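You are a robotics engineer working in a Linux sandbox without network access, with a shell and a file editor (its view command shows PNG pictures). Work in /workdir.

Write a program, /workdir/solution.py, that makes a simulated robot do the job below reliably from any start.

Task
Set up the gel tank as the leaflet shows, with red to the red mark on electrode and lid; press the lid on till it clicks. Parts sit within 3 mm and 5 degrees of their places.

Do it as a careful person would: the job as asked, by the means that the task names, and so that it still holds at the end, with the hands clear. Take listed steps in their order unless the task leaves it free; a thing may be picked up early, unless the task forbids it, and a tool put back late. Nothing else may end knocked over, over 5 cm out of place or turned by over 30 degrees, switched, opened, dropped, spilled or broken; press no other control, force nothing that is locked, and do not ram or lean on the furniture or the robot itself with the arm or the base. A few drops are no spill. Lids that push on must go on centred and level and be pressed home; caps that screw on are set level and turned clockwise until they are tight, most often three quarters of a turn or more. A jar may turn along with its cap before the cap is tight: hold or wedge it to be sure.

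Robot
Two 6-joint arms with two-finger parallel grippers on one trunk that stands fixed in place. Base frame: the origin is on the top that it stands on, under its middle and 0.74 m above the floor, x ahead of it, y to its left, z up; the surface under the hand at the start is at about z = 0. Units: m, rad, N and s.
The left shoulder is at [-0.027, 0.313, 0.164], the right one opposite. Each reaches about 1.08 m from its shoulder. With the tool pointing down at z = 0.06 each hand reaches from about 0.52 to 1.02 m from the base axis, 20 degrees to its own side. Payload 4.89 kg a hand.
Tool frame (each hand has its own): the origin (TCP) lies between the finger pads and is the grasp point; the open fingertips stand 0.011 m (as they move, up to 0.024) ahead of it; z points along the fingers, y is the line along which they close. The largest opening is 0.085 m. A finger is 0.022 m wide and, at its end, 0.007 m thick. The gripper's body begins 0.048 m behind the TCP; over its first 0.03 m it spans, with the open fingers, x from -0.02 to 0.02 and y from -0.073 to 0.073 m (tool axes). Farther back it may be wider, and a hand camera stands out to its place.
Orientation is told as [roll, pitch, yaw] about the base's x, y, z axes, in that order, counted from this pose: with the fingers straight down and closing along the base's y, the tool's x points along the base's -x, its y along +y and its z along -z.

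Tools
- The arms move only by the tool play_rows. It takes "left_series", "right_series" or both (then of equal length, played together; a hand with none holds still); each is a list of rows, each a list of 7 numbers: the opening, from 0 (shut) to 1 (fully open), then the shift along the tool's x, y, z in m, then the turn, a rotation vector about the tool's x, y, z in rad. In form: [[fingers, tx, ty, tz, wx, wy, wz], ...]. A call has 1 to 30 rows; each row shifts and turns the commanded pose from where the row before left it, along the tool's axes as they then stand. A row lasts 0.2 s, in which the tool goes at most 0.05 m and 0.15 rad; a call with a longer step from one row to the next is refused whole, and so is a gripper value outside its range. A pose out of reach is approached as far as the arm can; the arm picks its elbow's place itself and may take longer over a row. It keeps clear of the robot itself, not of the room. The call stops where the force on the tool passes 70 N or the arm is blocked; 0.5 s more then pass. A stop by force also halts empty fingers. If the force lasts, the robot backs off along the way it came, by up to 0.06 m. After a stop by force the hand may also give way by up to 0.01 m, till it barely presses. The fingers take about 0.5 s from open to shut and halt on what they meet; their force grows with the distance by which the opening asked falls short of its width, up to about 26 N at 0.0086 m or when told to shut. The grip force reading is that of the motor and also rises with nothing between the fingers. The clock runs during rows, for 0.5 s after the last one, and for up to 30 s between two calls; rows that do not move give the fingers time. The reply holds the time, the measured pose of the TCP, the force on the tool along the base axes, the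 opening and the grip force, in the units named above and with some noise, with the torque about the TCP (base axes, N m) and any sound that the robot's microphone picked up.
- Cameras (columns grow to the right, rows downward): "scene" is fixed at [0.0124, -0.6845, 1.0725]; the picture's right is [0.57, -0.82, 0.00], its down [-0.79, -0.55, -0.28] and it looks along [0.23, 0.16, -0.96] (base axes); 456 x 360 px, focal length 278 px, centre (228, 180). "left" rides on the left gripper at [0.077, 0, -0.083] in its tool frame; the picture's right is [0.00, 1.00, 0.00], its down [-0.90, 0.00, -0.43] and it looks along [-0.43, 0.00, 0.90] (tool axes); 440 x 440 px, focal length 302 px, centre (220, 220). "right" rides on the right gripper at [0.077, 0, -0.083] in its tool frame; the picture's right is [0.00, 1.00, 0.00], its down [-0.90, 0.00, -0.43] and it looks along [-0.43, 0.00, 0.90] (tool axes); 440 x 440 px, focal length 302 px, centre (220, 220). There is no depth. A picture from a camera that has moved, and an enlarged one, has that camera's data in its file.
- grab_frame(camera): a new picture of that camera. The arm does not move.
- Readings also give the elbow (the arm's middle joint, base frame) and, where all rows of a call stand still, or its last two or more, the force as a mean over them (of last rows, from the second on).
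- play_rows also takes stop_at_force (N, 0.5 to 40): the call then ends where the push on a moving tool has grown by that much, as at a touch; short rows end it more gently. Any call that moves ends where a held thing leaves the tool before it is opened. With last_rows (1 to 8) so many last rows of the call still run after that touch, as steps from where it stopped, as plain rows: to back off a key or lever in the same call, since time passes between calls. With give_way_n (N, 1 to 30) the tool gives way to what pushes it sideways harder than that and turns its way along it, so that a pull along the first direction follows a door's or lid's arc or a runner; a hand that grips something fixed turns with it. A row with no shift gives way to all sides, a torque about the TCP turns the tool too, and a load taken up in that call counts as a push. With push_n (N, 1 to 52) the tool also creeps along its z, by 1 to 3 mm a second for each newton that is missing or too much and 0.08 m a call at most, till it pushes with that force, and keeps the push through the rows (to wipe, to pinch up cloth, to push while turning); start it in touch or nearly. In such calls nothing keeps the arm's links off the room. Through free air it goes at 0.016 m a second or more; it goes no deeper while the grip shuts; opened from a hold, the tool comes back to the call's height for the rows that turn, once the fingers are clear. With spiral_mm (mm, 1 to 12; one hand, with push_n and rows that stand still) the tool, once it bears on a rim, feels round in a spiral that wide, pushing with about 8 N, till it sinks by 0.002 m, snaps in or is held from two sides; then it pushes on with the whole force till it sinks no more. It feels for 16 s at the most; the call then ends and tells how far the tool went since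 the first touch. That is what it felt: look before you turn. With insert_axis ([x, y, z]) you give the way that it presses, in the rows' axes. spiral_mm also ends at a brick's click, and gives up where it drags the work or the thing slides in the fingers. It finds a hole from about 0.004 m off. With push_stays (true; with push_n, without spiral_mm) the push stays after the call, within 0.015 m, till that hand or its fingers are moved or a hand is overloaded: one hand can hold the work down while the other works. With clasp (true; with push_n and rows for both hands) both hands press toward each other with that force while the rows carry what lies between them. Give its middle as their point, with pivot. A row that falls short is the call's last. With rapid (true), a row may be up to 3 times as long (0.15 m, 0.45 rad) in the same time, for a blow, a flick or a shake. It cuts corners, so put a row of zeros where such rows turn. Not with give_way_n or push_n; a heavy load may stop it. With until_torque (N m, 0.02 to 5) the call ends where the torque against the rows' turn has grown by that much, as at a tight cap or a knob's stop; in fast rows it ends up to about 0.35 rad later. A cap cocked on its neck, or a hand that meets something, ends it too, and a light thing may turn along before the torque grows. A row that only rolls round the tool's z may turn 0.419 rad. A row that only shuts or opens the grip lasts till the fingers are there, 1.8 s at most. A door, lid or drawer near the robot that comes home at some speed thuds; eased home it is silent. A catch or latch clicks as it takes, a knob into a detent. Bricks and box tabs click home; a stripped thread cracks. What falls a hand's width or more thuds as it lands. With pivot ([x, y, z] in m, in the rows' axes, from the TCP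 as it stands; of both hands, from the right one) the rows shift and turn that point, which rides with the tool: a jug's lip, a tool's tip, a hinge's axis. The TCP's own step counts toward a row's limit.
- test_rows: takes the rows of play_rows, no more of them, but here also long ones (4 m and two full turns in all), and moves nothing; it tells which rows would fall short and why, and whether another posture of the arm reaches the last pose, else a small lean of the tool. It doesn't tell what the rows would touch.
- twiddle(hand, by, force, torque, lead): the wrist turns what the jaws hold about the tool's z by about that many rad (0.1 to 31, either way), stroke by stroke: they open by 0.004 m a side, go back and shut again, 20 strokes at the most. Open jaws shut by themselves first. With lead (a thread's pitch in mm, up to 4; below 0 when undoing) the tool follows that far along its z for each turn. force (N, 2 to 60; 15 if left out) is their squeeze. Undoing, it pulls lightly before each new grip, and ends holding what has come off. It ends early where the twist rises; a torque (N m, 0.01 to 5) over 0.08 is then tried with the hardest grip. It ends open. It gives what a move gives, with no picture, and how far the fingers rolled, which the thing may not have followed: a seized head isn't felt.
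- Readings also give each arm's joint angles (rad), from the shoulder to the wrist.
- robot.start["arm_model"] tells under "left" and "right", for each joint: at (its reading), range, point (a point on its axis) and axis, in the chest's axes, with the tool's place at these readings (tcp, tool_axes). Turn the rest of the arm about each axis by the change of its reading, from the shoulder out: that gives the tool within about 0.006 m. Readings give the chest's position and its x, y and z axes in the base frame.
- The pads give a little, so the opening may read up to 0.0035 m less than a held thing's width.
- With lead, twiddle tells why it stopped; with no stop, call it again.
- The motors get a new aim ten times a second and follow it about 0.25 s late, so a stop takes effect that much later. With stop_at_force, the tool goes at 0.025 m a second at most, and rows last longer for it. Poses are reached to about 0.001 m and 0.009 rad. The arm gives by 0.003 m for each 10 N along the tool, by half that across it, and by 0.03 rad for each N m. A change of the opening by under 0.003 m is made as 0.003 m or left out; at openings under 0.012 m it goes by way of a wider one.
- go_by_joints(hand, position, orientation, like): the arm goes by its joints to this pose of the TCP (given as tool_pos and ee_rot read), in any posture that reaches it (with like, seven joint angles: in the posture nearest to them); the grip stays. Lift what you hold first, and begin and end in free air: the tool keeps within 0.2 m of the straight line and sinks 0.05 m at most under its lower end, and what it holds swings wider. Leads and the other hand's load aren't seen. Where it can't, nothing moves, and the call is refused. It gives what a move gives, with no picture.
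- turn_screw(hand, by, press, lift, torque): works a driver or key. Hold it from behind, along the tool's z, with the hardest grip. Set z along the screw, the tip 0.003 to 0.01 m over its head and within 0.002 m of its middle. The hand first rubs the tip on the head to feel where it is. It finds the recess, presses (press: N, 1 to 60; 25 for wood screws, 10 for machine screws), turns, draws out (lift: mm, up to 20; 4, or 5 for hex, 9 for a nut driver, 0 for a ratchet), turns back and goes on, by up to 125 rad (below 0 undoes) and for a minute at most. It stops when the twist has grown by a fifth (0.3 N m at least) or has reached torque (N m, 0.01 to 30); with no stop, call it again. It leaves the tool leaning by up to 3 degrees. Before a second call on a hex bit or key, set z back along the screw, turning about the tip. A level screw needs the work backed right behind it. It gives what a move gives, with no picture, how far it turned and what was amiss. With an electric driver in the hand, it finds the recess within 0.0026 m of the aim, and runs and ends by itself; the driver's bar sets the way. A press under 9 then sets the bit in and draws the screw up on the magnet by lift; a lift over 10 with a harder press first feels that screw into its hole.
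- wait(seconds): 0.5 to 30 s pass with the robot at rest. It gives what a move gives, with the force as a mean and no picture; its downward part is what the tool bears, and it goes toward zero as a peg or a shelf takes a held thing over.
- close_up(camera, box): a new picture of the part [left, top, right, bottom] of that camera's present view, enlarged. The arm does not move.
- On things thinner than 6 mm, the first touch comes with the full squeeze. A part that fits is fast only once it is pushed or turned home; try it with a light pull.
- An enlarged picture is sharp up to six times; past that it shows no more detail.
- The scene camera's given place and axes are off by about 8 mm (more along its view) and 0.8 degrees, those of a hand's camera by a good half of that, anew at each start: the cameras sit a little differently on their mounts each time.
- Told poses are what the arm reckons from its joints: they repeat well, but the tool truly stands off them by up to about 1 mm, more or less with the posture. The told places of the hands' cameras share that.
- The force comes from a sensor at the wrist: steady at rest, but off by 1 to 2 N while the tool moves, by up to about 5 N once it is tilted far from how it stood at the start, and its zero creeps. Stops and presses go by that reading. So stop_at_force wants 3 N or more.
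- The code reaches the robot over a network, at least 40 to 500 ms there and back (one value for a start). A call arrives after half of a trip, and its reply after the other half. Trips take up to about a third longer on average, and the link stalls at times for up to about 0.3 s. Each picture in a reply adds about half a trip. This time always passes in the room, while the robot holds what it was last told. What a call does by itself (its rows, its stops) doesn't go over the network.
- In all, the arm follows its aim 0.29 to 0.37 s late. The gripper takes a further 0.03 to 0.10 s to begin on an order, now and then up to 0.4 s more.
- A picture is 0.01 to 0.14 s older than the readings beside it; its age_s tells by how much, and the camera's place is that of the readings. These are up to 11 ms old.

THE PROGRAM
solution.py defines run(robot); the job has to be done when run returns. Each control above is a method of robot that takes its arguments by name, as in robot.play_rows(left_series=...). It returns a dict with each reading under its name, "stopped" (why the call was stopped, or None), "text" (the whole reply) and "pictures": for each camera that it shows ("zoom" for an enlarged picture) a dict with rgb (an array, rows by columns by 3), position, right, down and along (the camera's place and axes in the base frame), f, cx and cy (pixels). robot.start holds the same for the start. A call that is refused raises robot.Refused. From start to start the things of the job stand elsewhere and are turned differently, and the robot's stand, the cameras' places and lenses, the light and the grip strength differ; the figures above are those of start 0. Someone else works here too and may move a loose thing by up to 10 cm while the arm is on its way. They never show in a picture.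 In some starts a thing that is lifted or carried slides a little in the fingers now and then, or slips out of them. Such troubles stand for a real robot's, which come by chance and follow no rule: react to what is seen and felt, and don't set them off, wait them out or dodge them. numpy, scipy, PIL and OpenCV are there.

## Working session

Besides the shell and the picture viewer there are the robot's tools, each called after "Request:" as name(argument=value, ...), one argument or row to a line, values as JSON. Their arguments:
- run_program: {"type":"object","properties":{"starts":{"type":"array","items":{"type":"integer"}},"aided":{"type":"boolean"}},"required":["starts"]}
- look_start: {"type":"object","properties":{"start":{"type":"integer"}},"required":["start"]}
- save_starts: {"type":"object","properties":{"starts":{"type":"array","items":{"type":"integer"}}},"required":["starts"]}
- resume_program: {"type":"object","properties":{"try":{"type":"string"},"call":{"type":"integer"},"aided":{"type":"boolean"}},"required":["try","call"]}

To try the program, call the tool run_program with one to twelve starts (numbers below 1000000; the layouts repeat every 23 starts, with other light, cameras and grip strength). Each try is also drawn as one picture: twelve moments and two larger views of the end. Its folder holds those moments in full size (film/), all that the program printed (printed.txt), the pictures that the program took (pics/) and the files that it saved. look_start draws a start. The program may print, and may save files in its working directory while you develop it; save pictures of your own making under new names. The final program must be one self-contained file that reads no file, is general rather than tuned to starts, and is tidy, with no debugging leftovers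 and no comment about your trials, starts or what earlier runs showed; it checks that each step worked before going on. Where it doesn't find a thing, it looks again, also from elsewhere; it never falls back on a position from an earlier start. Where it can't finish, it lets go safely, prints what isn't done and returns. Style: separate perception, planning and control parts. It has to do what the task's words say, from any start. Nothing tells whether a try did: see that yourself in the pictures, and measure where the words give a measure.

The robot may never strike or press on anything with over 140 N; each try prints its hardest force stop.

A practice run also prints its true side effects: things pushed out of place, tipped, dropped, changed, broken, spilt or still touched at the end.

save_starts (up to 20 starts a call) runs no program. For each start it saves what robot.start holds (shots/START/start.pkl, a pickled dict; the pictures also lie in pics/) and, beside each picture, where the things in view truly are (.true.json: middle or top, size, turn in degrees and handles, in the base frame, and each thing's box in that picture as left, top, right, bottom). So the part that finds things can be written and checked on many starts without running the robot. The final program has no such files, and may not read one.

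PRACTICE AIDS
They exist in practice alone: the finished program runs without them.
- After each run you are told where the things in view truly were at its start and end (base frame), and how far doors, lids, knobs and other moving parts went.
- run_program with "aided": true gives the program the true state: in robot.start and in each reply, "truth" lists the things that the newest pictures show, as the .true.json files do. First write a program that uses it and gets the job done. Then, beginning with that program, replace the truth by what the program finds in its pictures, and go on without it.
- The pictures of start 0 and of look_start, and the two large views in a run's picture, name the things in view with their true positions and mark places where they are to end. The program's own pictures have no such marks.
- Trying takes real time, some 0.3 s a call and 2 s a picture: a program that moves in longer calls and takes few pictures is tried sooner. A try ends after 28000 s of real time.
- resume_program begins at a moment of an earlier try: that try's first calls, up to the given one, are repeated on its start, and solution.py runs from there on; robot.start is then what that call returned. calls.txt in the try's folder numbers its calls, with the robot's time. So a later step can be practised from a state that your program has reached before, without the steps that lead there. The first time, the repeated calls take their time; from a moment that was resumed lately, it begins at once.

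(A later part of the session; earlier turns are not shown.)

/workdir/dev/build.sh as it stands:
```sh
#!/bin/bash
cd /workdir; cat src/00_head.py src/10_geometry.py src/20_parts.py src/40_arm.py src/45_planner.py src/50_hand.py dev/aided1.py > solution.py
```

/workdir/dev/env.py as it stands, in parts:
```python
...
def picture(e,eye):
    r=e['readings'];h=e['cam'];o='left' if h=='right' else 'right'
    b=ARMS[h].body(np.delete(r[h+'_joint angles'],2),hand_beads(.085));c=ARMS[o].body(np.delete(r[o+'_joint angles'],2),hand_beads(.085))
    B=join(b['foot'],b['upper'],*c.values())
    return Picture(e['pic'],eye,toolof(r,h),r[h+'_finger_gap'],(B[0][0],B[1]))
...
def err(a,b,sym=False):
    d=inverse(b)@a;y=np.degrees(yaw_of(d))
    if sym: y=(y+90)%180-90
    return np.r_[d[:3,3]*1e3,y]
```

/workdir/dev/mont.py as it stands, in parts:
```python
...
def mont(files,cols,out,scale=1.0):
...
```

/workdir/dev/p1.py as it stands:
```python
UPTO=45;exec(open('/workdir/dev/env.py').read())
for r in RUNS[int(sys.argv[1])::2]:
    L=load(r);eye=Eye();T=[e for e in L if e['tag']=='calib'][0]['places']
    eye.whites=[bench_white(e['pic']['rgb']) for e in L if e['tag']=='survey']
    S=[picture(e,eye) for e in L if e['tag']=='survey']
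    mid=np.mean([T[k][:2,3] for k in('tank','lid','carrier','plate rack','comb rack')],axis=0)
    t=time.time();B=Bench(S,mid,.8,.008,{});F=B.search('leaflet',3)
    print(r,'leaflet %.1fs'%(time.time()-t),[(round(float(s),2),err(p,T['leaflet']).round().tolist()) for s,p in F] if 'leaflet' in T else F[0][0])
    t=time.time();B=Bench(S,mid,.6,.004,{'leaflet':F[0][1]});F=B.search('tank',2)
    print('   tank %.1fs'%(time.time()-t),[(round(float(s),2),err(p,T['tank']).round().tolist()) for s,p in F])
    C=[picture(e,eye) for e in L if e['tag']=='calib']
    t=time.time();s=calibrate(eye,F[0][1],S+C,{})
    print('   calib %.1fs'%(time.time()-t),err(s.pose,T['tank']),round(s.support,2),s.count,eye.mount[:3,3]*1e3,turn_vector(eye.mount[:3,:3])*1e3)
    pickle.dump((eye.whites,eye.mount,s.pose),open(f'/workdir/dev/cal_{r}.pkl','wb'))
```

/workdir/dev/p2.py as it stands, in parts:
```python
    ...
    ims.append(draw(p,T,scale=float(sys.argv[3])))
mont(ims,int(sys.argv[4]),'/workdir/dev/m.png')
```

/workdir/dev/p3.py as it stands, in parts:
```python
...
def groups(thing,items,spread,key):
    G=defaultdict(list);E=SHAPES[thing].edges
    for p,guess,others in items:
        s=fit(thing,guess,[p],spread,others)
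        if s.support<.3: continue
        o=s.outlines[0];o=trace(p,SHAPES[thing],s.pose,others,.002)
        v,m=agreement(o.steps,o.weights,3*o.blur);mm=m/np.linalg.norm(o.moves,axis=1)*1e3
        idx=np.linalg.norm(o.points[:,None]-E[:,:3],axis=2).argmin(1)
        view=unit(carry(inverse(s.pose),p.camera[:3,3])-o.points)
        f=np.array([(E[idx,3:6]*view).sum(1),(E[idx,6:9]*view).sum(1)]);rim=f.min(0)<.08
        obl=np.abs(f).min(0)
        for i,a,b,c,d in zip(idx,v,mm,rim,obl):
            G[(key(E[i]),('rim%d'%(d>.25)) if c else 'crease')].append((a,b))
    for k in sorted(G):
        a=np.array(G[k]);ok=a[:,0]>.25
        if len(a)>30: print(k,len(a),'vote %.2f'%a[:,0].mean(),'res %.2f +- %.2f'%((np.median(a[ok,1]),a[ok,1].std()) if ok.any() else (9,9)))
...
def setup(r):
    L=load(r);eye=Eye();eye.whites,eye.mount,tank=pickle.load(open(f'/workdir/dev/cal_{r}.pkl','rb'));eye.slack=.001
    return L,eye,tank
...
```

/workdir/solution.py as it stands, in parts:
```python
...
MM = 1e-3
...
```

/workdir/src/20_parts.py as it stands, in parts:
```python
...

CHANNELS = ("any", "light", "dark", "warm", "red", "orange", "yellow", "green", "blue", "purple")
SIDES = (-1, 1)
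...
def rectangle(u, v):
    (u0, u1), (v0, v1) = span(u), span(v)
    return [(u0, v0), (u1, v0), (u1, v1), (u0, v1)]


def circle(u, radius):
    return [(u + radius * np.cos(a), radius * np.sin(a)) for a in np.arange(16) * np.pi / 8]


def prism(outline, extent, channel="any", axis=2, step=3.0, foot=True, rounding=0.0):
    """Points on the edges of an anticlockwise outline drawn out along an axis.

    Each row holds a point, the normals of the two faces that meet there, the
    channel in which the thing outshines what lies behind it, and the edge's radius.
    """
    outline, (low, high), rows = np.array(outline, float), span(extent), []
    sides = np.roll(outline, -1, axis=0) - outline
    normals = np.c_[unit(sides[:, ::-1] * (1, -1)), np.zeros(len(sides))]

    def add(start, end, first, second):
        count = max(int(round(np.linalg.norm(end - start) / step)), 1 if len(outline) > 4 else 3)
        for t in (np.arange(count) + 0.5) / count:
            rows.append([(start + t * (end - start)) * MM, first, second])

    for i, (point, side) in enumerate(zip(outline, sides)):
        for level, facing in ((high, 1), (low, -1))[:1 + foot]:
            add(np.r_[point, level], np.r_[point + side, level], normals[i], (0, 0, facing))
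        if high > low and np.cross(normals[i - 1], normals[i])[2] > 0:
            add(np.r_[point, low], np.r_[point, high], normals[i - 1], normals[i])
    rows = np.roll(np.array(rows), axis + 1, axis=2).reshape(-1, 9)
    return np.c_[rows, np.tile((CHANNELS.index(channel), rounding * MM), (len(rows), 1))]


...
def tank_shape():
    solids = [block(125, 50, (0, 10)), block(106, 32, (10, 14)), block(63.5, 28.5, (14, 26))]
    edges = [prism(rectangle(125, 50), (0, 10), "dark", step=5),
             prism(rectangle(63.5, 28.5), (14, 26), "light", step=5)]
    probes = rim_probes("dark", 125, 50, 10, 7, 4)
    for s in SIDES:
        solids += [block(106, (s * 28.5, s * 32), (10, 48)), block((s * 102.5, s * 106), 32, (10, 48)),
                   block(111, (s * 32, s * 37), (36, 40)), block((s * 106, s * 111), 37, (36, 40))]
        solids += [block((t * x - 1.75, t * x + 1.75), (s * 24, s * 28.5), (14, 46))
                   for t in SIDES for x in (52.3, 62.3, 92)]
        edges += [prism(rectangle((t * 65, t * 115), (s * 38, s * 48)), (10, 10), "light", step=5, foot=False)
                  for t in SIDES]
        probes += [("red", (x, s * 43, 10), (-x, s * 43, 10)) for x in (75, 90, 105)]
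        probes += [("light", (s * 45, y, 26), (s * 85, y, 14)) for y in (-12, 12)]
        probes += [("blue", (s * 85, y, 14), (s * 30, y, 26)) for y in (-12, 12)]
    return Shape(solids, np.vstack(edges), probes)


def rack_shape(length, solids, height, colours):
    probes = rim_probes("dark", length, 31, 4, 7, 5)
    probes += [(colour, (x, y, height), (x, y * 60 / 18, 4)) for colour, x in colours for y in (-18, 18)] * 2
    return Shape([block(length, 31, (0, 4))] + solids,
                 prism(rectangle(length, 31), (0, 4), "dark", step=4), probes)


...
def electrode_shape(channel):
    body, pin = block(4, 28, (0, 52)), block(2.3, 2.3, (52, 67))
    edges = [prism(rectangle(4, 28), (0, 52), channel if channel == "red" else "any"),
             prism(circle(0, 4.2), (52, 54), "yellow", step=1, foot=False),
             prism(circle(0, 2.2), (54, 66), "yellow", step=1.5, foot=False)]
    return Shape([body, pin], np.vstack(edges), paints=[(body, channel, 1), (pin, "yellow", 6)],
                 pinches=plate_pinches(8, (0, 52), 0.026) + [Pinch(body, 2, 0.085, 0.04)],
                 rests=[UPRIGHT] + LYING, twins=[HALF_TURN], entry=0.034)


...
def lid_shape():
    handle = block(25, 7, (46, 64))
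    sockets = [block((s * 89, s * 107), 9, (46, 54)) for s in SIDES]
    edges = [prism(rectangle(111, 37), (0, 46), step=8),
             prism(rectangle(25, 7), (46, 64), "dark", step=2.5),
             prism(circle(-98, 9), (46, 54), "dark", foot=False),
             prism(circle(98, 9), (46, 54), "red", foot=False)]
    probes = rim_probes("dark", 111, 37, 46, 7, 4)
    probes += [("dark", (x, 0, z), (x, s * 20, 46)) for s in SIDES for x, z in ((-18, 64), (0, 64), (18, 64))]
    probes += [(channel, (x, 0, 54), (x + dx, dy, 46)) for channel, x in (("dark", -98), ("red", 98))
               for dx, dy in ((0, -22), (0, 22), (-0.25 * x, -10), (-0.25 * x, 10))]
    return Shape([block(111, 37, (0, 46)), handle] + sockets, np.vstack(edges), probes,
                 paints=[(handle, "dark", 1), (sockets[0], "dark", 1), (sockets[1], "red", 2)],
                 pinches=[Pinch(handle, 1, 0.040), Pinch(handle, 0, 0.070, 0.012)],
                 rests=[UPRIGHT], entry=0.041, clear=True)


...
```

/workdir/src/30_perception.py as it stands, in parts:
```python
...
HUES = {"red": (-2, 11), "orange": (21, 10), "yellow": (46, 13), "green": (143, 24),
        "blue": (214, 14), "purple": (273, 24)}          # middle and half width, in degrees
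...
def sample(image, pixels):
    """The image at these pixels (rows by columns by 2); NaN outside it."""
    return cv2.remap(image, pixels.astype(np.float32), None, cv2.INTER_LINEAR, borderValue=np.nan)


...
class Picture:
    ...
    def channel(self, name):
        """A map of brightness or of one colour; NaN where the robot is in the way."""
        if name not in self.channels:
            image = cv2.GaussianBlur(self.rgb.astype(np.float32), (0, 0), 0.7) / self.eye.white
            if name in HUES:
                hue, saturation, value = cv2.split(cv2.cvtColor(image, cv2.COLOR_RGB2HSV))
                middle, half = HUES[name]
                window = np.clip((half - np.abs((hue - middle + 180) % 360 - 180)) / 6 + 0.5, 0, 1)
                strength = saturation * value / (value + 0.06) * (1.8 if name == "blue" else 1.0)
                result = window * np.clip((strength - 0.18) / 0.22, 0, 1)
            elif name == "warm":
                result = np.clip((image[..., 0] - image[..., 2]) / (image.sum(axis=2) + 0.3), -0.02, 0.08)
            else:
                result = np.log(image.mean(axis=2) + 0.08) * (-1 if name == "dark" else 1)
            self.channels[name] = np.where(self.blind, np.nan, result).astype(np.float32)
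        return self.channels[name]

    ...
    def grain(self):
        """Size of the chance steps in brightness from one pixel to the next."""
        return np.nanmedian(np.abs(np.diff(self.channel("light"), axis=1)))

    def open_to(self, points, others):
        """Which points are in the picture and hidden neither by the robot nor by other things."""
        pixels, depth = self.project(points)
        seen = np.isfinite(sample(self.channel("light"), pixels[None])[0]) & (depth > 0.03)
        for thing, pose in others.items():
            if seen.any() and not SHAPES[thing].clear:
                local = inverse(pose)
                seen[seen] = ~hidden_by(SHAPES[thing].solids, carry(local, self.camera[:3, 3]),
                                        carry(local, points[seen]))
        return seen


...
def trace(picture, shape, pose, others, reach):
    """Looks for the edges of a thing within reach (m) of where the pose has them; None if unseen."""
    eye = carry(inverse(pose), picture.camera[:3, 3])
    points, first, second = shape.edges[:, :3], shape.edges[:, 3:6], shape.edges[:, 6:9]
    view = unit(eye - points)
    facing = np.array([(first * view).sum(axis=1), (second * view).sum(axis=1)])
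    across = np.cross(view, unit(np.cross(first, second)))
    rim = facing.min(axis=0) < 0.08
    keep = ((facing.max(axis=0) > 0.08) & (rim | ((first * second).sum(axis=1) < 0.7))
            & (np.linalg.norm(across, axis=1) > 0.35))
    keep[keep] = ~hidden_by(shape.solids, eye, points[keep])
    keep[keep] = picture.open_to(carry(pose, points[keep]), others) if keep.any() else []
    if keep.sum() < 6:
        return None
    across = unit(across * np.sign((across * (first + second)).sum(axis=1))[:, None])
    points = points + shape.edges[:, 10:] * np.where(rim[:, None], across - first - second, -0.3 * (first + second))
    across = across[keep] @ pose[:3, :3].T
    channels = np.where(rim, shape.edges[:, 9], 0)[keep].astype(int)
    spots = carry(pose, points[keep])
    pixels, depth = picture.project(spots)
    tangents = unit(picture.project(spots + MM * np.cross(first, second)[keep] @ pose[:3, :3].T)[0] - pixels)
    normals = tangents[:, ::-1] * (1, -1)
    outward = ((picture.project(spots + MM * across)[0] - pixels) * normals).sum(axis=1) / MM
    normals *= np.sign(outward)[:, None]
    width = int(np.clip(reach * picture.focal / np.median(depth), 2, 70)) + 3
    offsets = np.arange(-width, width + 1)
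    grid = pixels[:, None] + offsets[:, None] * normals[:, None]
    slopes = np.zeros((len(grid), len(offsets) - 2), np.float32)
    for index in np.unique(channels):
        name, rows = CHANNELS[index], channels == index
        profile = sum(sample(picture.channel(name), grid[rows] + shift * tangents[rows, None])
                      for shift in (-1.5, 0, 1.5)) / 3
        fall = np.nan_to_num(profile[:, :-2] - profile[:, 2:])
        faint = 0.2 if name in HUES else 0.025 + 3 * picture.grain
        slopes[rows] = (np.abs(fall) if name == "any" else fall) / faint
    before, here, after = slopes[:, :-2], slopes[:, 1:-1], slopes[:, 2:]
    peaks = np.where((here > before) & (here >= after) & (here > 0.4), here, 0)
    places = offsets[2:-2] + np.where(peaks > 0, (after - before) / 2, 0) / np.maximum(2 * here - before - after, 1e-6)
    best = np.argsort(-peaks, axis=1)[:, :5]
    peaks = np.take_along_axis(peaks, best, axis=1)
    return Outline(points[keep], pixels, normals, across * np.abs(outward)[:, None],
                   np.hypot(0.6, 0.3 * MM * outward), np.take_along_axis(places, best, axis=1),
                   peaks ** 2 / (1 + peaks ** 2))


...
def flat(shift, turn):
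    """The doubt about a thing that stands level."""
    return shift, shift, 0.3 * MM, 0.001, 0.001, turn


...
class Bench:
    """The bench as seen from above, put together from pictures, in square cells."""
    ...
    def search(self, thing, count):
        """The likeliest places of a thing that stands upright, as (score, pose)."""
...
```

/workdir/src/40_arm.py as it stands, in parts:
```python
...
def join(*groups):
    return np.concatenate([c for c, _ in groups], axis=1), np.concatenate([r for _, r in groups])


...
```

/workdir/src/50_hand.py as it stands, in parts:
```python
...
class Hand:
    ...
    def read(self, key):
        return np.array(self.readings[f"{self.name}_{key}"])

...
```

```bash
cd /workdir && python3 - <<'EOF'
s=open('src/20_parts.py').read()
s=s.replace('''CHANNELS = ("any", "light"''','''CHANNELS = (None, "any", "light"''')
s=s.replace('''def prism(outline, extent, channel="any", axis=2, step=3.0, foot=True, rounding=0.0):
    """Points on the edges of an anticlockwise outline drawn out along an axis.

    Each row holds a point, the normals of the two faces that meet there, the
    channel in which the thing outshines what lies behind it, and the edge's radius.
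    """''','''def prism(outline, extent, rim="any", crease="any", axis=2, step=3.0, foot=True, rounding=0.0):
    """Points on the edges of an anticlockwise outline drawn out along an axis.

    Each row holds a point, the normals of the two faces that meet there, the channels
    in which the edge shows with one and with both faces in view, and its radius.
    """''')
s=s.replace("return np.c_[rows, np.tile((CHANNELS.index(channel), rounding * MM), (len(rows), 1))]","return np.c_[rows, np.tile((CHANNELS.index(rim), CHANNELS.index(crease), rounding * MM), (len(rows), 1))]")
s=s.replace('''    edges = [prism(rectangle(125, 50), (0, 10), "dark", step=5),
             prism(rectangle(63.5, 28.5), (14, 26), "light", step=5)]''','''    edges = [prism(rectangle(125, 50), (0, 10), "dark", None, step=5, rounding=1.5),
             prism(rectangle(111, 37), (36, 40), "blue", None, step=5),
             prism(rectangle(63.5, 28.5), (26, 26), "light", "light", step=5, foot=False)]''')
s=s.replace('''        edges += [prism(rectangle((t * 65, t * 115), (s * 38, s * 48)), (10, 10), "light", step=5, foot=False)
                  for t in SIDES]
''','''        edges += [prism(rectangle((65.8, 114.2), (s * 39.2, s * 47.6)), (10, 10), "red", "red", step=5, foot=False)]
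''')
s=s.replace('''prism(rectangle(length, 31), (0, 4), "dark", step=4)''','''prism(rectangle(length, 31), (0, 4), "dark", None, step=4)''')
s=s.replace('''prism(circle(0, 4.2), (52, 54), "yellow", step=1, foot=False)''','''prism(circle(0, 4.2), (52, 54), "yellow", None)''')
s=s.replace('''prism(circle(0, 2.2), (54, 66), "yellow", step=1.5, foot=False)''','''prism(circle(0, 2.2), (54, 66), "yellow", None, step=1.5, foot=False)''')
s=s.replace('''prism(circle(-98, 9), (46, 54), "dark", foot=False)''','''prism(circle(-98, 9), (46, 54), "dark", None)''')
s=s.replace('''prism(circle(98, 9), (46, 54), "red", foot=False)''','''prism(circle(98, 9), (46, 54), "red", None)''')
s=s.replace('''prism(rectangle(25, 7), (46, 64), "dark", step=2.5)''','''prism(rectangle(25, 7), (46, 64), "dark", None, step=2.5)''')
open('src/20_parts.py','w').write(s)
s=open('src/30_perception.py').read()
s=s.replace('''    keep = ((facing.max(axis=0) > 0.08) & (rim | ((first * second).sum(axis=1) < 0.7))
            & (np.linalg.norm(across, axis=1) > 0.35))
''','''    channels = np.where(rim, shape.edges[:, 9], shape.edges[:, 10]).astype(int)
    keep = (facing.max(axis=0) > 0.08) & (channels > 0) & (np.linalg.norm(across, axis=1) > 0.35)
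''')
s=s.replace("shape.edges[:, 10:] *","shape.edges[:, 11:] *")
s=s.replace('''    channels = np.where(rim, shape.edges[:, 9], 0)[keep].astype(int)
''','''    channels = channels[keep]
''')
s=s.replace("rim = facing.min(axis=0) < 0.08","rim = facing.min(axis=0) < 0.02")
open('src/30_perception.py','w').write(s)
EOF
sed -i 's/rim=f.min(0)<.08/rim=f.min(0)<.02/' dev/p3.py
export OMP_NUM_THREADS=1 OPENBLAS_NUM_THREADS=1; python3 dev/p3.py "hoverz red electrode" "hoverz black electrode"; echo; python3 dev/p3.py calib; echo; python3 dev/p3.py "placed red electrode" "placed black electrode"
```

```text
('blue x111.0 z40.0', 'rim0') 285 vote 0.89 res 0.12 +- 0.14
('blue y37.0 z36.0', 'rim0') 262 vote 0.82 res 0.00 +- 0.40
('blue y37.0 z40.0', 'rim0') 40 vote 0.85 res 0.10 +- 0.25
('blue y37.0 z40.0', 'rim1') 102 vote 0.56 res 0.50 +- 0.37
('dark x125.0 z10.0', 'rim0') 404 vote 0.98 res -0.06 +- 0.10
('dark y50.0 z10.0', 'rim0') 72 vote 0.98 res -0.15 +- 0.06
('light x63.5 z26.0', 'crease') 233 vote 0.97 res -0.05 +- 0.09
('light y28.5 z26.0', 'rim1') 80 vote 0.87 res -0.22 +- 0.35

('blue x111.0 y37.0', 'rim0') 40 vote 0.82 res -0.41 +- 0.62
('blue x111.0 z40.0', 'rim0') 381 vote 0.88 res 0.26 +- 0.33
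('blue x111.0 z40.0', 'rim1') 475 vote 0.89 res 0.23 +- 0.51
('blue y37.0 z36.0', 'rim0') 569 vote 0.84 res 0.37 +- 0.72
('blue y37.0 z36.0', 'rim1') 255 vote 0.43 res 1.83 +- 1.14
('blue y37.0 z40.0', 'rim0') 1204 vote 0.84 res 0.07 +- 0.71
('blue y37.0 z40.0', 'rim1') 1393 vote 0.91 res -0.01 +- 0.56
('dark x125.0 y50.0', 'rim0') 41 vote 0.96 res -0.30 +- 0.42
('dark x125.0 z10.0', 'rim0') 455 vote 0.98 res -0.19 +- 0.21
('dark x125.0 z10.0', 'rim1') 677 vote 0.97 res -0.19 +- 0.36
('dark y50.0 z0.0', 'rim0') 616 vote 0.94 res -0.39 +- 0.60
('dark y50.0 z0.0', 'rim1') 184 vote 0.96 res -0.58 +- 0.27
('dark y50.0 z10.0', 'rim0') 1521 vote 0.89 res -0.10 +- 0.78
('dark y50.0 z10.0', 'rim1') 1147 vote 0.90 res -0.01 +- 0.77
('light x63.5 z26.0', 'crease') 170 vote 0.97 res 0.13 +- 0.33
('light x63.5 z26.0', 'rim0') 268 vote 0.92 res 0.06 +- 0.30
('light x63.5 z26.0', 'rim1') 300 vote 0.92 res 0.07 +- 0.26
('light y28.5 z26.0', 'rim0') 662 vote 0.98 res 0.04 +- 0.25
('light y28.5 z26.0', 'rim1') 583 vote 0.96 res 0.03 +- 0.39
('red x114.2 z10.0', 'rim0') 63 vote 0.83 res 0.23 +- 0.26
('red x114.2 z10.0', 'rim1') 98 vote 0.77 res 0.89 +- 0.54
('red x65.8 z10.0', 'crease') 106 vote 0.83 res -0.40 +- 0.35
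('red x65.8 z10.0', 'rim0') 39 vote 0.82 res -0.33 +- 0.47
('red y39.2 z10.0', 'crease') 97 vote 0.74 res -0.16 +- 0.43
('red y39.2 z10.0', 'rim0') 230 vote 0.79 res -0.12 +- 0.45
('red y39.2 z10.0', 'rim1') 40 vote 0.69 res -0.55 +- 0.66
('red y47.6 z10.0', 'crease') 200 vote 0.82 res 0.21 +- 0.61
('red y47.6 z10.0', 'rim0') 298 vote 0.77 res 0.09 +- 0.37
('red y47.6 z10.0', 'rim1') 133 vote 0.52 res 0.34 +- 0.21

('blue x111.0 z40.0', 'rim0') 405 vote 0.82 res 0.23 +- 0.54
('blue y37.0 z36.0', 'rim0') 690 vote 0.83 res 0.54 +- 0.55
('blue y37.0 z40.0', 'rim0') 120 vote 0.89 res 0.30 +- 0.46
('blue y37.0 z40.0', 'rim1') 741 vote 0.85 res 0.14 +- 0.32
('dark x125.0 z10.0', 'rim0') 489 vote 0.98 res -0.11 +- 0.20
('dark y50.0 z0.0', 'rim0') 745 vote 0.95 res -0.34 +- 0.20
('dark y50.0 z10.0', 'rim0') 169 vote 0.91 res -0.11 +- 0.56
('dark y50.0 z10.0', 'rim1') 122 vote 0.86 res -0.19 +- 0.75
('light x63.5 z26.0', 'crease') 225 vote 0.97 res -0.16 +- 0.18
('light x63.5 z26.0', 'rim1') 67 vote 0.90 res 0.07 +- 0.37
('light y28.5 z26.0', 'rim0') 113 vote 0.95 res 0.08 +- 0.27
('light y28.5 z26.0', 'rim1') 517 vote 0.96 res -0.11 +- 0.29
('red x114.2 z10.0', 'rim0') 78 vote 0.70 res 0.28 +- 0.30
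('red x65.8 z10.0', 'rim0') 39 vote 0.68 res -0.06 +- 0.53
('red y39.2 z10.0', 'rim0') 112 vote 0.81 res -0.13 +- 0.46
('red y47.6 z10.0', 'crease') 101 vote 0.87 res 0.23 +- 0.33
('red y47.6 z10.0', 'rim0') 31 vote 0.85 res -0.10 +- 0.42
```

```bash
cd /workdir && python3 - <<'EOF'
s=open('src/20_parts.py').read()
s=s.replace('''    edges = [prism(rectangle(125, 50), (0, 10), "dark", None, step=5, rounding=1.5),
             prism(rectangle(111, 37), (36, 40), "blue", None, step=5),''','''    base = prism(rectangle(125, 50), (0, 10), "dark", None, step=5, rounding=1.5)
    edges = [base[np.abs(np.abs(base[:, 0]) - 90 * MM) > 27 * MM],     # not beside the labels
             prism(rectangle(111, 37), (35, 40), "blue", None, step=5),''')
s=s.replace("rectangle((65.8, 114.2), (s * 39.2, s * 47.6))","rectangle((66, 114.4), (s * 39.3, s * 47.7))")
s=s.replace("(36, 40))","(35, 40))")
open('src/20_parts.py','w').write(s)
s=open('src/30_perception.py').read()
s=s.replace('''            else:
                result = np.log(image.mean(axis=2) + 0.08) * (-1 if name == "dark" else 1)
''','''            elif name == "grey":
                result = image.mean(axis=2)
            else:
                result = np.log(image.mean(axis=2) + 0.08) * (-1 if name == "dark" else 1)
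''')
s=s.replace('''        """Size of the chance steps in brightness from one pixel to the next."""
        return np.nanmedian(np.abs(np.diff(self.channel("light"), axis=1)))''','''        """Size of the chance steps in brightness from one pixel to the next."""
        return np.nanmedian(np.abs(np.diff(self.channel("grey"), axis=1)))''')
s=s.replace('''sample(self.channel("light"), pixels[None])''','''sample(self.channel("grey"), pixels[None])''')
s=s.replace('''    slopes = np.zeros((len(grid), len(offsets) - 2), np.float32)
''','''    slopes, faint = np.zeros((2, len(grid), len(offsets) - 2))
''')
s=s.replace('''        profile = sum(sample(picture.channel(name), grid[rows] + shift * tangents[rows, None])
                      for shift in (-1.5, 0, 1.5)) / 3
        fall = np.nan_to_num(profile[:, :-2] - profile[:, 2:])
        faint = 0.2 if name in HUES else 0.025 + 3 * picture.grain
        slopes[rows] = (np.abs(fall) if name == "any" else fall) / faint
    before, here, after = slopes[:, :-2], slopes[:, 1:-1], slopes[:, 2:]
    peaks = np.where((here > before) & (here >= after) & (here > 0.4), here, 0)
''','''        image = picture.channel(name if name in HUES else "grey")
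        profile = sum(sample(image, grid[rows] + shift * tangents[rows, None]) for shift in (-1.5, 0, 1.5)) / 3
        fall = profile[:, :-2] - profile[:, 2:]
        slopes[rows] = np.abs(fall) if name == "any" else -fall if name == "dark" else fall
        faint[rows] = 0.2 if name in HUES else 0.025 * (profile[:, 1:-1] + 0.08) + 2.5 * picture.grain
    before, here, after = slopes[:, :-2], slopes[:, 1:-1], slopes[:, 2:]
    strength = here / faint[:, 1:-1]
    peaks = np.where((here > before) & (here >= after) & (strength > 0.4), strength, 0)
''')
s=s.replace('''    places = offsets[2:-2] + np.where(peaks > 0, (after - before) / 2, 0) / np.maximum(2 * here - before - after, 1e-6)
''','''    places = offsets[2:-2] + np.where(peaks > 0, (after - before) / (4 * here - 2 * (before + after) + 1e-9), 0)
''')
open('src/30_perception.py','w').write(s)
EOF
export OMP_NUM_THREADS=1 OPENBLAS_NUM_THREADS=1;  python3 dev/p3.py calib;  (python3 dev/p1.py 0 > /tmp/a.txt 2>&1 & python3 dev/p1.py 1 > /tmp/b.txt 2>&1; wait); cat /tmp/a.txt /tmp/b.txt | grep -v "leaflet\|tank"
```

```text
('blue x111.0 y37.0', 'rim0') 40 vote 0.83 res -0.26 +- 0.57
('blue x111.0 z40.0', 'rim0') 381 vote 0.88 res 0.25 +- 0.32
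('blue x111.0 z40.0', 'rim1') 475 vote 0.88 res 0.25 +- 0.50
('blue y37.0 z35.0', 'rim0') 583 vote 0.84 res 0.27 +- 0.72
('blue y37.0 z35.0', 'rim1') 242 vote 0.51 res 1.64 +- 1.27
('blue y37.0 z40.0', 'rim0') 1206 vote 0.84 res 0.11 +- 0.71
('blue y37.0 z40.0', 'rim1') 1391 vote 0.91 res -0.02 +- 0.56
('dark x125.0 y50.0', 'rim0') 41 vote 0.98 res -0.16 +- 0.32
('dark x125.0 z10.0', 'rim0') 456 vote 0.98 res -0.09 +- 0.17
('dark x125.0 z10.0', 'rim1') 676 vote 0.97 res -0.09 +- 0.33
('dark y50.0 z0.0', 'rim0') 366 vote 0.96 res -0.42 +- 0.27
('dark y50.0 z0.0', 'rim1') 114 vote 0.94 res -0.66 +- 0.15
('dark y50.0 z10.0', 'rim0') 889 vote 0.99 res -0.07 +- 0.18
('dark y50.0 z10.0', 'rim1') 717 vote 0.98 res 0.04 +- 0.33
('light x63.5 z26.0', 'crease') 170 vote 0.98 res -0.05 +- 0.23
('light x63.5 z26.0', 'rim0') 268 vote 0.92 res -0.08 +- 0.33
('light x63.5 z26.0', 'rim1') 300 vote 0.92 res 0.02 +- 0.22
('light y28.5 z26.0', 'rim0') 664 vote 0.98 res -0.05 +- 0.26
('light y28.5 z26.0', 'rim1') 581 vote 0.96 res -0.09 +- 0.35
('red x114.4 z10.0', 'rim0') 65 vote 0.81 res 0.04 +- 0.26
('red x114.4 z10.0', 'rim1') 98 vote 0.79 res 0.82 +- 0.54
('red x66.0 z10.0', 'crease') 106 vote 0.84 res -0.26 +- 0.39
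('red x66.0 z10.0', 'rim0') 39 vote 0.84 res -0.13 +- 0.47
('red y39.3 z10.0', 'crease') 97 vote 0.75 res -0.12 +- 0.43
('red y39.3 z10.0', 'rim0') 230 vote 0.79 res -0.07 +- 0.44
('red y39.3 z10.0', 'rim1') 40 vote 0.71 res -0.28 +- 0.79
('red y47.7 z10.0', 'crease') 200 vote 0.83 res 0.17 +- 0.53
('red y47.7 z10.0', 'rim0') 298 vote 0.77 res 0.05 +- 0.29
('red y47.7 z10.0', 'rim1') 143 vote 0.49 res 0.31 +- 0.21
   calib 0.5s [-0.05  2.07 -0.36 -0.17] 0.83 1426 [ 0.99 -0.28  4.67] [-5.29  1.03 -8.66]
   calib 0.4s [ 0.78 -0.95  0.39  0.1 ] 0.8 1069 [-1.04 -0.84  0.22] [-0.84 -6.77  4.  ]
   calib 0.4s [1.   1.27 0.34 0.26] 0.82 1126 [-3.31  0.49  3.71] [ 3.5   2.69 -2.04]
   calib 0.5s [1.44 0.31 0.19 0.14] 0.71 1398 [-4.16  0.42  8.39] [-3.16 -3.7   1.27]
   calib 0.4s [ 0.24  1.92  0.28 -0.11] 0.79 1170 [ 1.51 -1.37 -3.11] [-1.7  -3.88 -7.08]
   calib 0.4s [ 1.21  1.04  0.48 -0.33] 0.83 1214 [-1.88  2.02  2.52] [-2.84 -3.63 -1.02]
   calib 0.5s [ 0.35  1.23 -0.39  0.33] 0.84 1321 [-2.5   1.99 -6.17] [ 4.19  7.56 -7.36]
   calib 0.5s [-0.78 -0.26 -0.32 -0.39] 0.82 1426 [ 0.3  -1.41  5.54] [-0.04  0.54 -7.55]
   calib 0.4s [-0.42 -0.7   0.07  0.43] 0.76 1406 [ 0.85  1.76 15.34] [ 3.01  0.76 -3.06]
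   calib 0.5s [ 0.48 -1.93  0.14 -0.35] 0.82 1296 [1.24 0.21 2.89] [-1.41  0.97 -1.98]
   calib 0.5s [-0.54  1.28 -0.3   0.19] 0.77 1438 [-1.91  1.36  2.85] [-0.89 -2.67  1.83]
   calib 0.5s [-1.16 -1.37  0.37 -0.03] 0.77 1266 [0.16 0.89 6.08] [ 4.79 -1.34  8.59]
   calib 0.4s [-0.53 -1.12 -0.21  0.2 ] 0.78 1103 [-1.27 -2.97  6.15] [-0.34  1.12  3.87]
   calib 0.5s [ 1.41 -0.02  0.82 -0.58] 0.79 1419 [ 1.03 -2.88  3.97] [-5.03  1.69  3.71]
```

```bash
cd /workdir && sed -i 's/base = prism(rectangle(125, 50), (0, 10)/base = prism(rectangle(125, 50), (1, 10)/; s/prism(rectangle(111, 37), (35, 40), "blue", None, step=5),/prism(rectangle(111.2, 37.1), (40, 40), "blue", None, step=5, foot=False),/' src/20_parts.py
export OMP_NUM_THREADS=1 OPENBLAS_NUM_THREADS=1; (python3 dev/p1.py 0 > /tmp/a.txt 2>&1 & python3 dev/p1.py 1 > /tmp/b.txt 2>&1; wait)
cat > dev/p4.py <<'EOF'
UPTO=45;exec(open('/workdir/dev/p3.py').read().split("if __name__")[0])
for r in RUNS[int(sys.argv[1])::2]:
    L,eye,tank=setup(r);T=[e for e in L if e['tag']=='calib'][0]['places']
    S=[picture(e,eye) for e in L if e['tag'] in('survey','calib')]
    mid=np.mean([T[k][:2,3] for k in('tank','lid','carrier','plate rack','comb rack')],axis=0)
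    B=Bench(S,mid,.6,.003,{'leaflet':T['leaflet']});print(r,'tank',((tank-T['tank'])[:3,3]*1e3))
    for k in('plate rack','comb rack','lid','carrier'):
        t=time.time();F=B.search(k,3);t=time.time()-t;out=[]
        for sc,p in F:
            s=fit(k,p,S,flat(.003,.04),{'tank':tank})
            d=np.linalg.norm((s.pose-T[k])[:2,3])
            out.append('%s%.2f/%.2f/%d'%('*' if d<.01 else ' ',sc,s.support,s.count)+(' %s %.1f'%((s.pose-T[k])[:3,3]*1e3,err(s.pose,T[k],True)[3]) if d<.01 else ''))
        print('   %-10s %.1fs'%(k,t),' | '.join(out))
EOF
(python3 dev/p4.py 0 > /tmp/a.txt 2>&1 & python3 dev/p4.py 1 > /tmp/b.txt 2>&1; wait); cat /tmp/a.txt /tmp/b.txt
```

```text
011_start0 tank [-0.36 -2.04 -0.3 ]
   plate rack 1.0s *1.00/0.90/156 [ 0.81 -1.46 -0.03] 0.0 |  0.65/0.43/181 |  0.58/0.45/171
   comb rack  0.8s *0.99/0.85/221 [ 0.61 -1.87 -0.19] 0.4 |  0.62/0.26/276 |  0.54/0.23/345
   lid        0.8s *0.62/0.37/291 [-0.67  4.19 -0.03] -3.5 |  0.59/0.24/330 |  0.56/0.22/743
   carrier    0.3s *0.96/0.72/1034 [ 0.38 -1.72 -0.07] 0.3 |  0.79/0.50/977 |  0.74/0.48/1088
011_start2 tank [1.01 0.79 0.4 ]
   plate rack 1.0s *0.99/0.80/265 [ 1.82  1.17 -0.13] -0.3 |  0.63/0.30/414 |  0.59/0.27/243
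   comb rack  0.8s *0.69/0.86/179 [ 1.48 -0.   -0.03] 0.4 |  0.54/0.68/163 |  0.52/0.26/148
   lid        0.8s *0.68/0.44/353 [1.46 7.62 0.04] 0.4 |  0.60/0.12/621 |  0.57/0.20/394
   carrier    0.3s *1.00/0.66/1787 [2.06 1.55 0.05] -0.3 |  0.83/0.44/1623 |  0.75/0.41/1834
011_start4 tank [-1.43 -0.78  0.19]
   plate rack 1.0s *1.00/0.77/152 [-1.52 -1.42 -0.01] 0.4 |  0.57/0.17/225 |  0.56/0.30/185
   comb rack  0.8s *1.00/0.89/173 [-2.3   0.88  0.24] 0.3 |  0.56/0.35/168 |  0.49/0.68/94
   lid        0.8s *0.71/0.68/446 [-1.45 -0.35  0.08] 0.0 |  0.58/0.16/738 |  0.54/0.11/708
   carrier    0.3s  0.42/0.15/1252 |  0.40/0.28/420 |  0.39/0.27/450
010_start6 tank [ 1.3   0.76 -0.  ]
   plate rack 1.0s *1.00/0.74/256 [1.23 0.76 0.09] -0.3 |  0.58/0.27/365 |  0.58/0.18/383
   comb rack  0.8s *0.99/0.83/118 [ 1.38  1.41 -0.  ] -0.1 |  0.56/0.30/97 |  0.53/0.28/156
   lid        0.8s *0.76/0.56/291 [0.36 1.69 0.03] 0.4 |  0.71/0.13/651 |  0.53/0.26/251
   carrier    0.3s *0.91/0.69/701 [ 0.97  1.21 -0.19] 0.3 |  0.75/0.39/774 |  0.74/0.48/631
011_start8 tank [0.86 1.65 0.22]
   plate rack 1.0s *1.00/0.82/188 [ 0.86  1.13 -0.05] 0.2 |  0.74/0.32/249 |  0.59/0.32/342
   comb rack  0.8s *1.00/0.86/126 [1.05 0.97 0.06] -0.1 |  0.59/0.27/110 |  0.54/0.87/75
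   lid        0.9s *0.69/0.68/279 [1.74 1.86 0.04] 0.2 |  0.58/0.16/787 |  0.55/0.21/345
   carrier    0.3s *0.99/0.73/1339 [0.36 0.85 0.03] 0.3 |  0.78/0.47/1480 |  0.76/0.53/1164
011_start10 tank [ 0.26 -1.56  0.36]
   plate rack 1.0s *1.00/0.83/262 [-0.31 -1.19  0.05] 0.1 |  0.64/0.30/244 |  0.60/0.35/360
   comb rack  0.8s *0.94/0.88/112 [ 0.12 -1.43  0.14] -0.2 |  0.57/0.18/104 |  0.54/0.74/177
   lid        0.8s *0.68/0.77/202 [ 0.51 -2.26 -0.07] -0.5 |  0.57/0.15/676 |  0.57/0.21/691
   carrier    0.3s *0.89/0.70/717 [-1.17 -1.48  0.03] 0.5 |  0.68/0.52/591 |  0.65/0.44/802
011_start12 tank [-1.1  -0.79 -0.33]
   plate rack 1.0s *1.00/0.76/348 [-0.47 -1.41 -0.07] -0.2 |  0.67/0.21/441 |  0.61/0.19/446
   comb rack  0.7s *1.00/0.88/122 [-0.87 -0.33 -0.02] -0.3 |  0.61/0.33/88 |  0.56/0.41/112
   lid        0.8s  0.60/0.18/756 |  0.54/0.14/565 |  0.53/0.18/778
   carrier    0.3s *1.00/0.76/2212 [ 0.08 -1.   -0.14] 0.4 |  0.78/0.48/2239 |  0.78/0.52/2201
010_start1 tank [ 0.73 -0.42 -0.25]
   plate rack 1.0s *1.00/0.84/76 [-0.39  0.2  -0.03] -0.2 |  0.68/0.30/123 |  0.54/0.30/137
   comb rack  0.8s *1.00/0.87/148 [-0.44  0.87  0.06] 0.5 |  0.57/0.36/159 |  0.54/0.84/34
   lid        0.8s *0.77/0.64/212 [ 0.49 -0.17 -0.01] -0.1 |  0.60/0.14/754 |  0.55/0.17/227
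   carrier    0.3s *1.00/0.73/1476 [ 0.63 -0.43  0.03] -0.4 |  0.78/0.52/1278 |  0.77/0.47/1596
011_start3 tank [ 0.52 -0.55 -0.01]
   plate rack 1.0s *1.00/0.86/236 [0.89 0.16 0.02] -0.1 |  0.56/0.23/238 |  0.54/0.59/174
   comb rack  0.8s *0.99/0.88/132 [ 0.29  0.36 -0.04] 0.2 |  0.59/0.35/168 |  0.54/0.75/124
   lid        0.8s *0.68/0.62/696 [ 1.23 -0.41 -0.18] -0.4 |  0.56/0.15/850 |  0.52/0.12/783
   carrier    0.3s *1.00/0.66/753 [-0.03  0.32  0.04] 0.1 |  0.80/0.40/834 |  0.76/0.46/645
011_start5 tank [1.84 0.81 0.05]
   plate rack 0.9s *1.00/0.77/243 [ 1.    0.67 -0.01] 0.1 |  0.65/0.26/291 |  0.56/0.37/222
   comb rack  0.8s *0.66/0.44/74 [-7.62  2.04  0.04] 7.5 |  0.55/0.73/166 |  0.48/0.58/171
   lid        0.8s  0.55/0.12/764 |  0.54/0.24/426 |  0.53/0.22/448
   carrier    0.3s *0.85/0.64/660 [-0.16  1.21 -0.  ] -0.2 |  0.75/0.45/743 |  0.62/0.48/526
011_start7 tank [-1.04  0.94 -0.19]
   plate rack 0.9s *1.00/0.83/107 [-1.3   1.46  0.17] 0.3 |  0.61/0.20/317 |  0.57/0.34/213
   comb rack  0.7s *0.98/0.90/147 [-0.22  0.55  0.08] 0.1 |  0.57/0.21/162 |  0.54/0.63/40
   lid        0.8s *0.74/0.69/190 [-0.82  1.72  0.02] -0.7 |  0.56/0.19/515 |  0.56/0.31/168
   carrier    0.3s *0.98/0.71/311 [-0.73  1.22 -0.  ] 0.3 |  0.76/0.55/294 |  0.75/0.50/316
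011_start9 tank [1.52 0.94 0.12]
   plate rack 0.9s *0.89/0.87/235 [1.58 1.11 0.09] -0.2 |  0.71/0.26/247 |  0.62/0.26/233
   comb rack  0.7s *0.92/0.89/144 [1.14 1.9  0.06] 0.4 |  0.46/0.89/198 |  0.45/0.27/159
   lid        0.8s *0.74/0.72/385 [2.53 2.24 0.03] -0.4 |  0.56/0.17/536 |  0.55/0.19/460
   carrier    0.3s  0.47/0.23/374 |  0.44/0.31/313 |  0.42/0.16/1250
011_start11 tank [ 0.55  1.1  -0.17]
   plate rack 0.9s *1.00/0.84/257 [-0.35  0.96  0.16] -0.0 |  0.66/0.23/260 |  0.56/0.40/315
   comb rack  0.7s *1.00/0.77/240 [0.77 1.67 0.12] 0.0 |  0.54/0.75/203 |  0.53/0.18/203
   lid        0.8s *0.74/0.56/310 [0.22 1.5  0.2 ] -0.4 |  0.56/0.16/536 |  0.55/0.13/685
   carrier    0.3s *1.00/0.64/1295 [0.29 2.01 0.36] -0.1 |  0.78/0.40/1323 |  0.75/0.42/1135
011_start13 tank [-0.18  1.41  0.72]
   plate rack 0.9s *1.00/0.77/304 [0.24 1.7  0.34] -0.1 |  0.64/0.30/314 |  0.59/0.24/457
   comb rack  0.7s *1.00/0.81/260 [0.2  0.96 0.24] 0.1 |  0.59/0.33/145 |  0.55/0.45/261
   lid        0.8s  0.58/0.19/512 |  0.57/0.18/478 |  0.57/0.23/500
   carrier    0.3s *0.93/0.74/515 [-0.08  1.03  0.12] -0.1 |  0.70/0.50/453 |  0.67/0.38/585
```

```bash
cd /workdir && cat > dev/p5.py <<'EOF'
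UPTO=45;exec(open('/workdir/dev/p3.py').read().split("if __name__")[0])
ims=[]
for r in RUNS:
    L,eye,tank=setup(r);T=[e for e in L if e['tag']=='calib'][0]['places']
    S=[picture(e,eye) for e in L if e['tag'] in('survey','calib')]
    B=Bench(S,T[sys.argv[1]][:2,3],.15,.0015,{'leaflet':T['leaflet']})
    g=B.map('light',.046);w=B.map('warm',.046);rd=B.map('red',.054)
    a=np.nan_to_num((g+1.5)*130).clip(0,255).astype('u1');b=np.nan_to_num(w*4000+128).clip(0,255).astype('u1')
    im=np.dstack([np.hstack([a,b])]*3);im[:,:len(a),2]=np.maximum(a,np.nan_to_num(rd)*255)
    cv2.putText(im,r[4:],(3,14),0,.45,(0,255,255));ims.append(im)
mont(ims,4,'/workdir/dev/m.png')
EOF
python3 dev/p5.py lid
```

```text
(no output)
```

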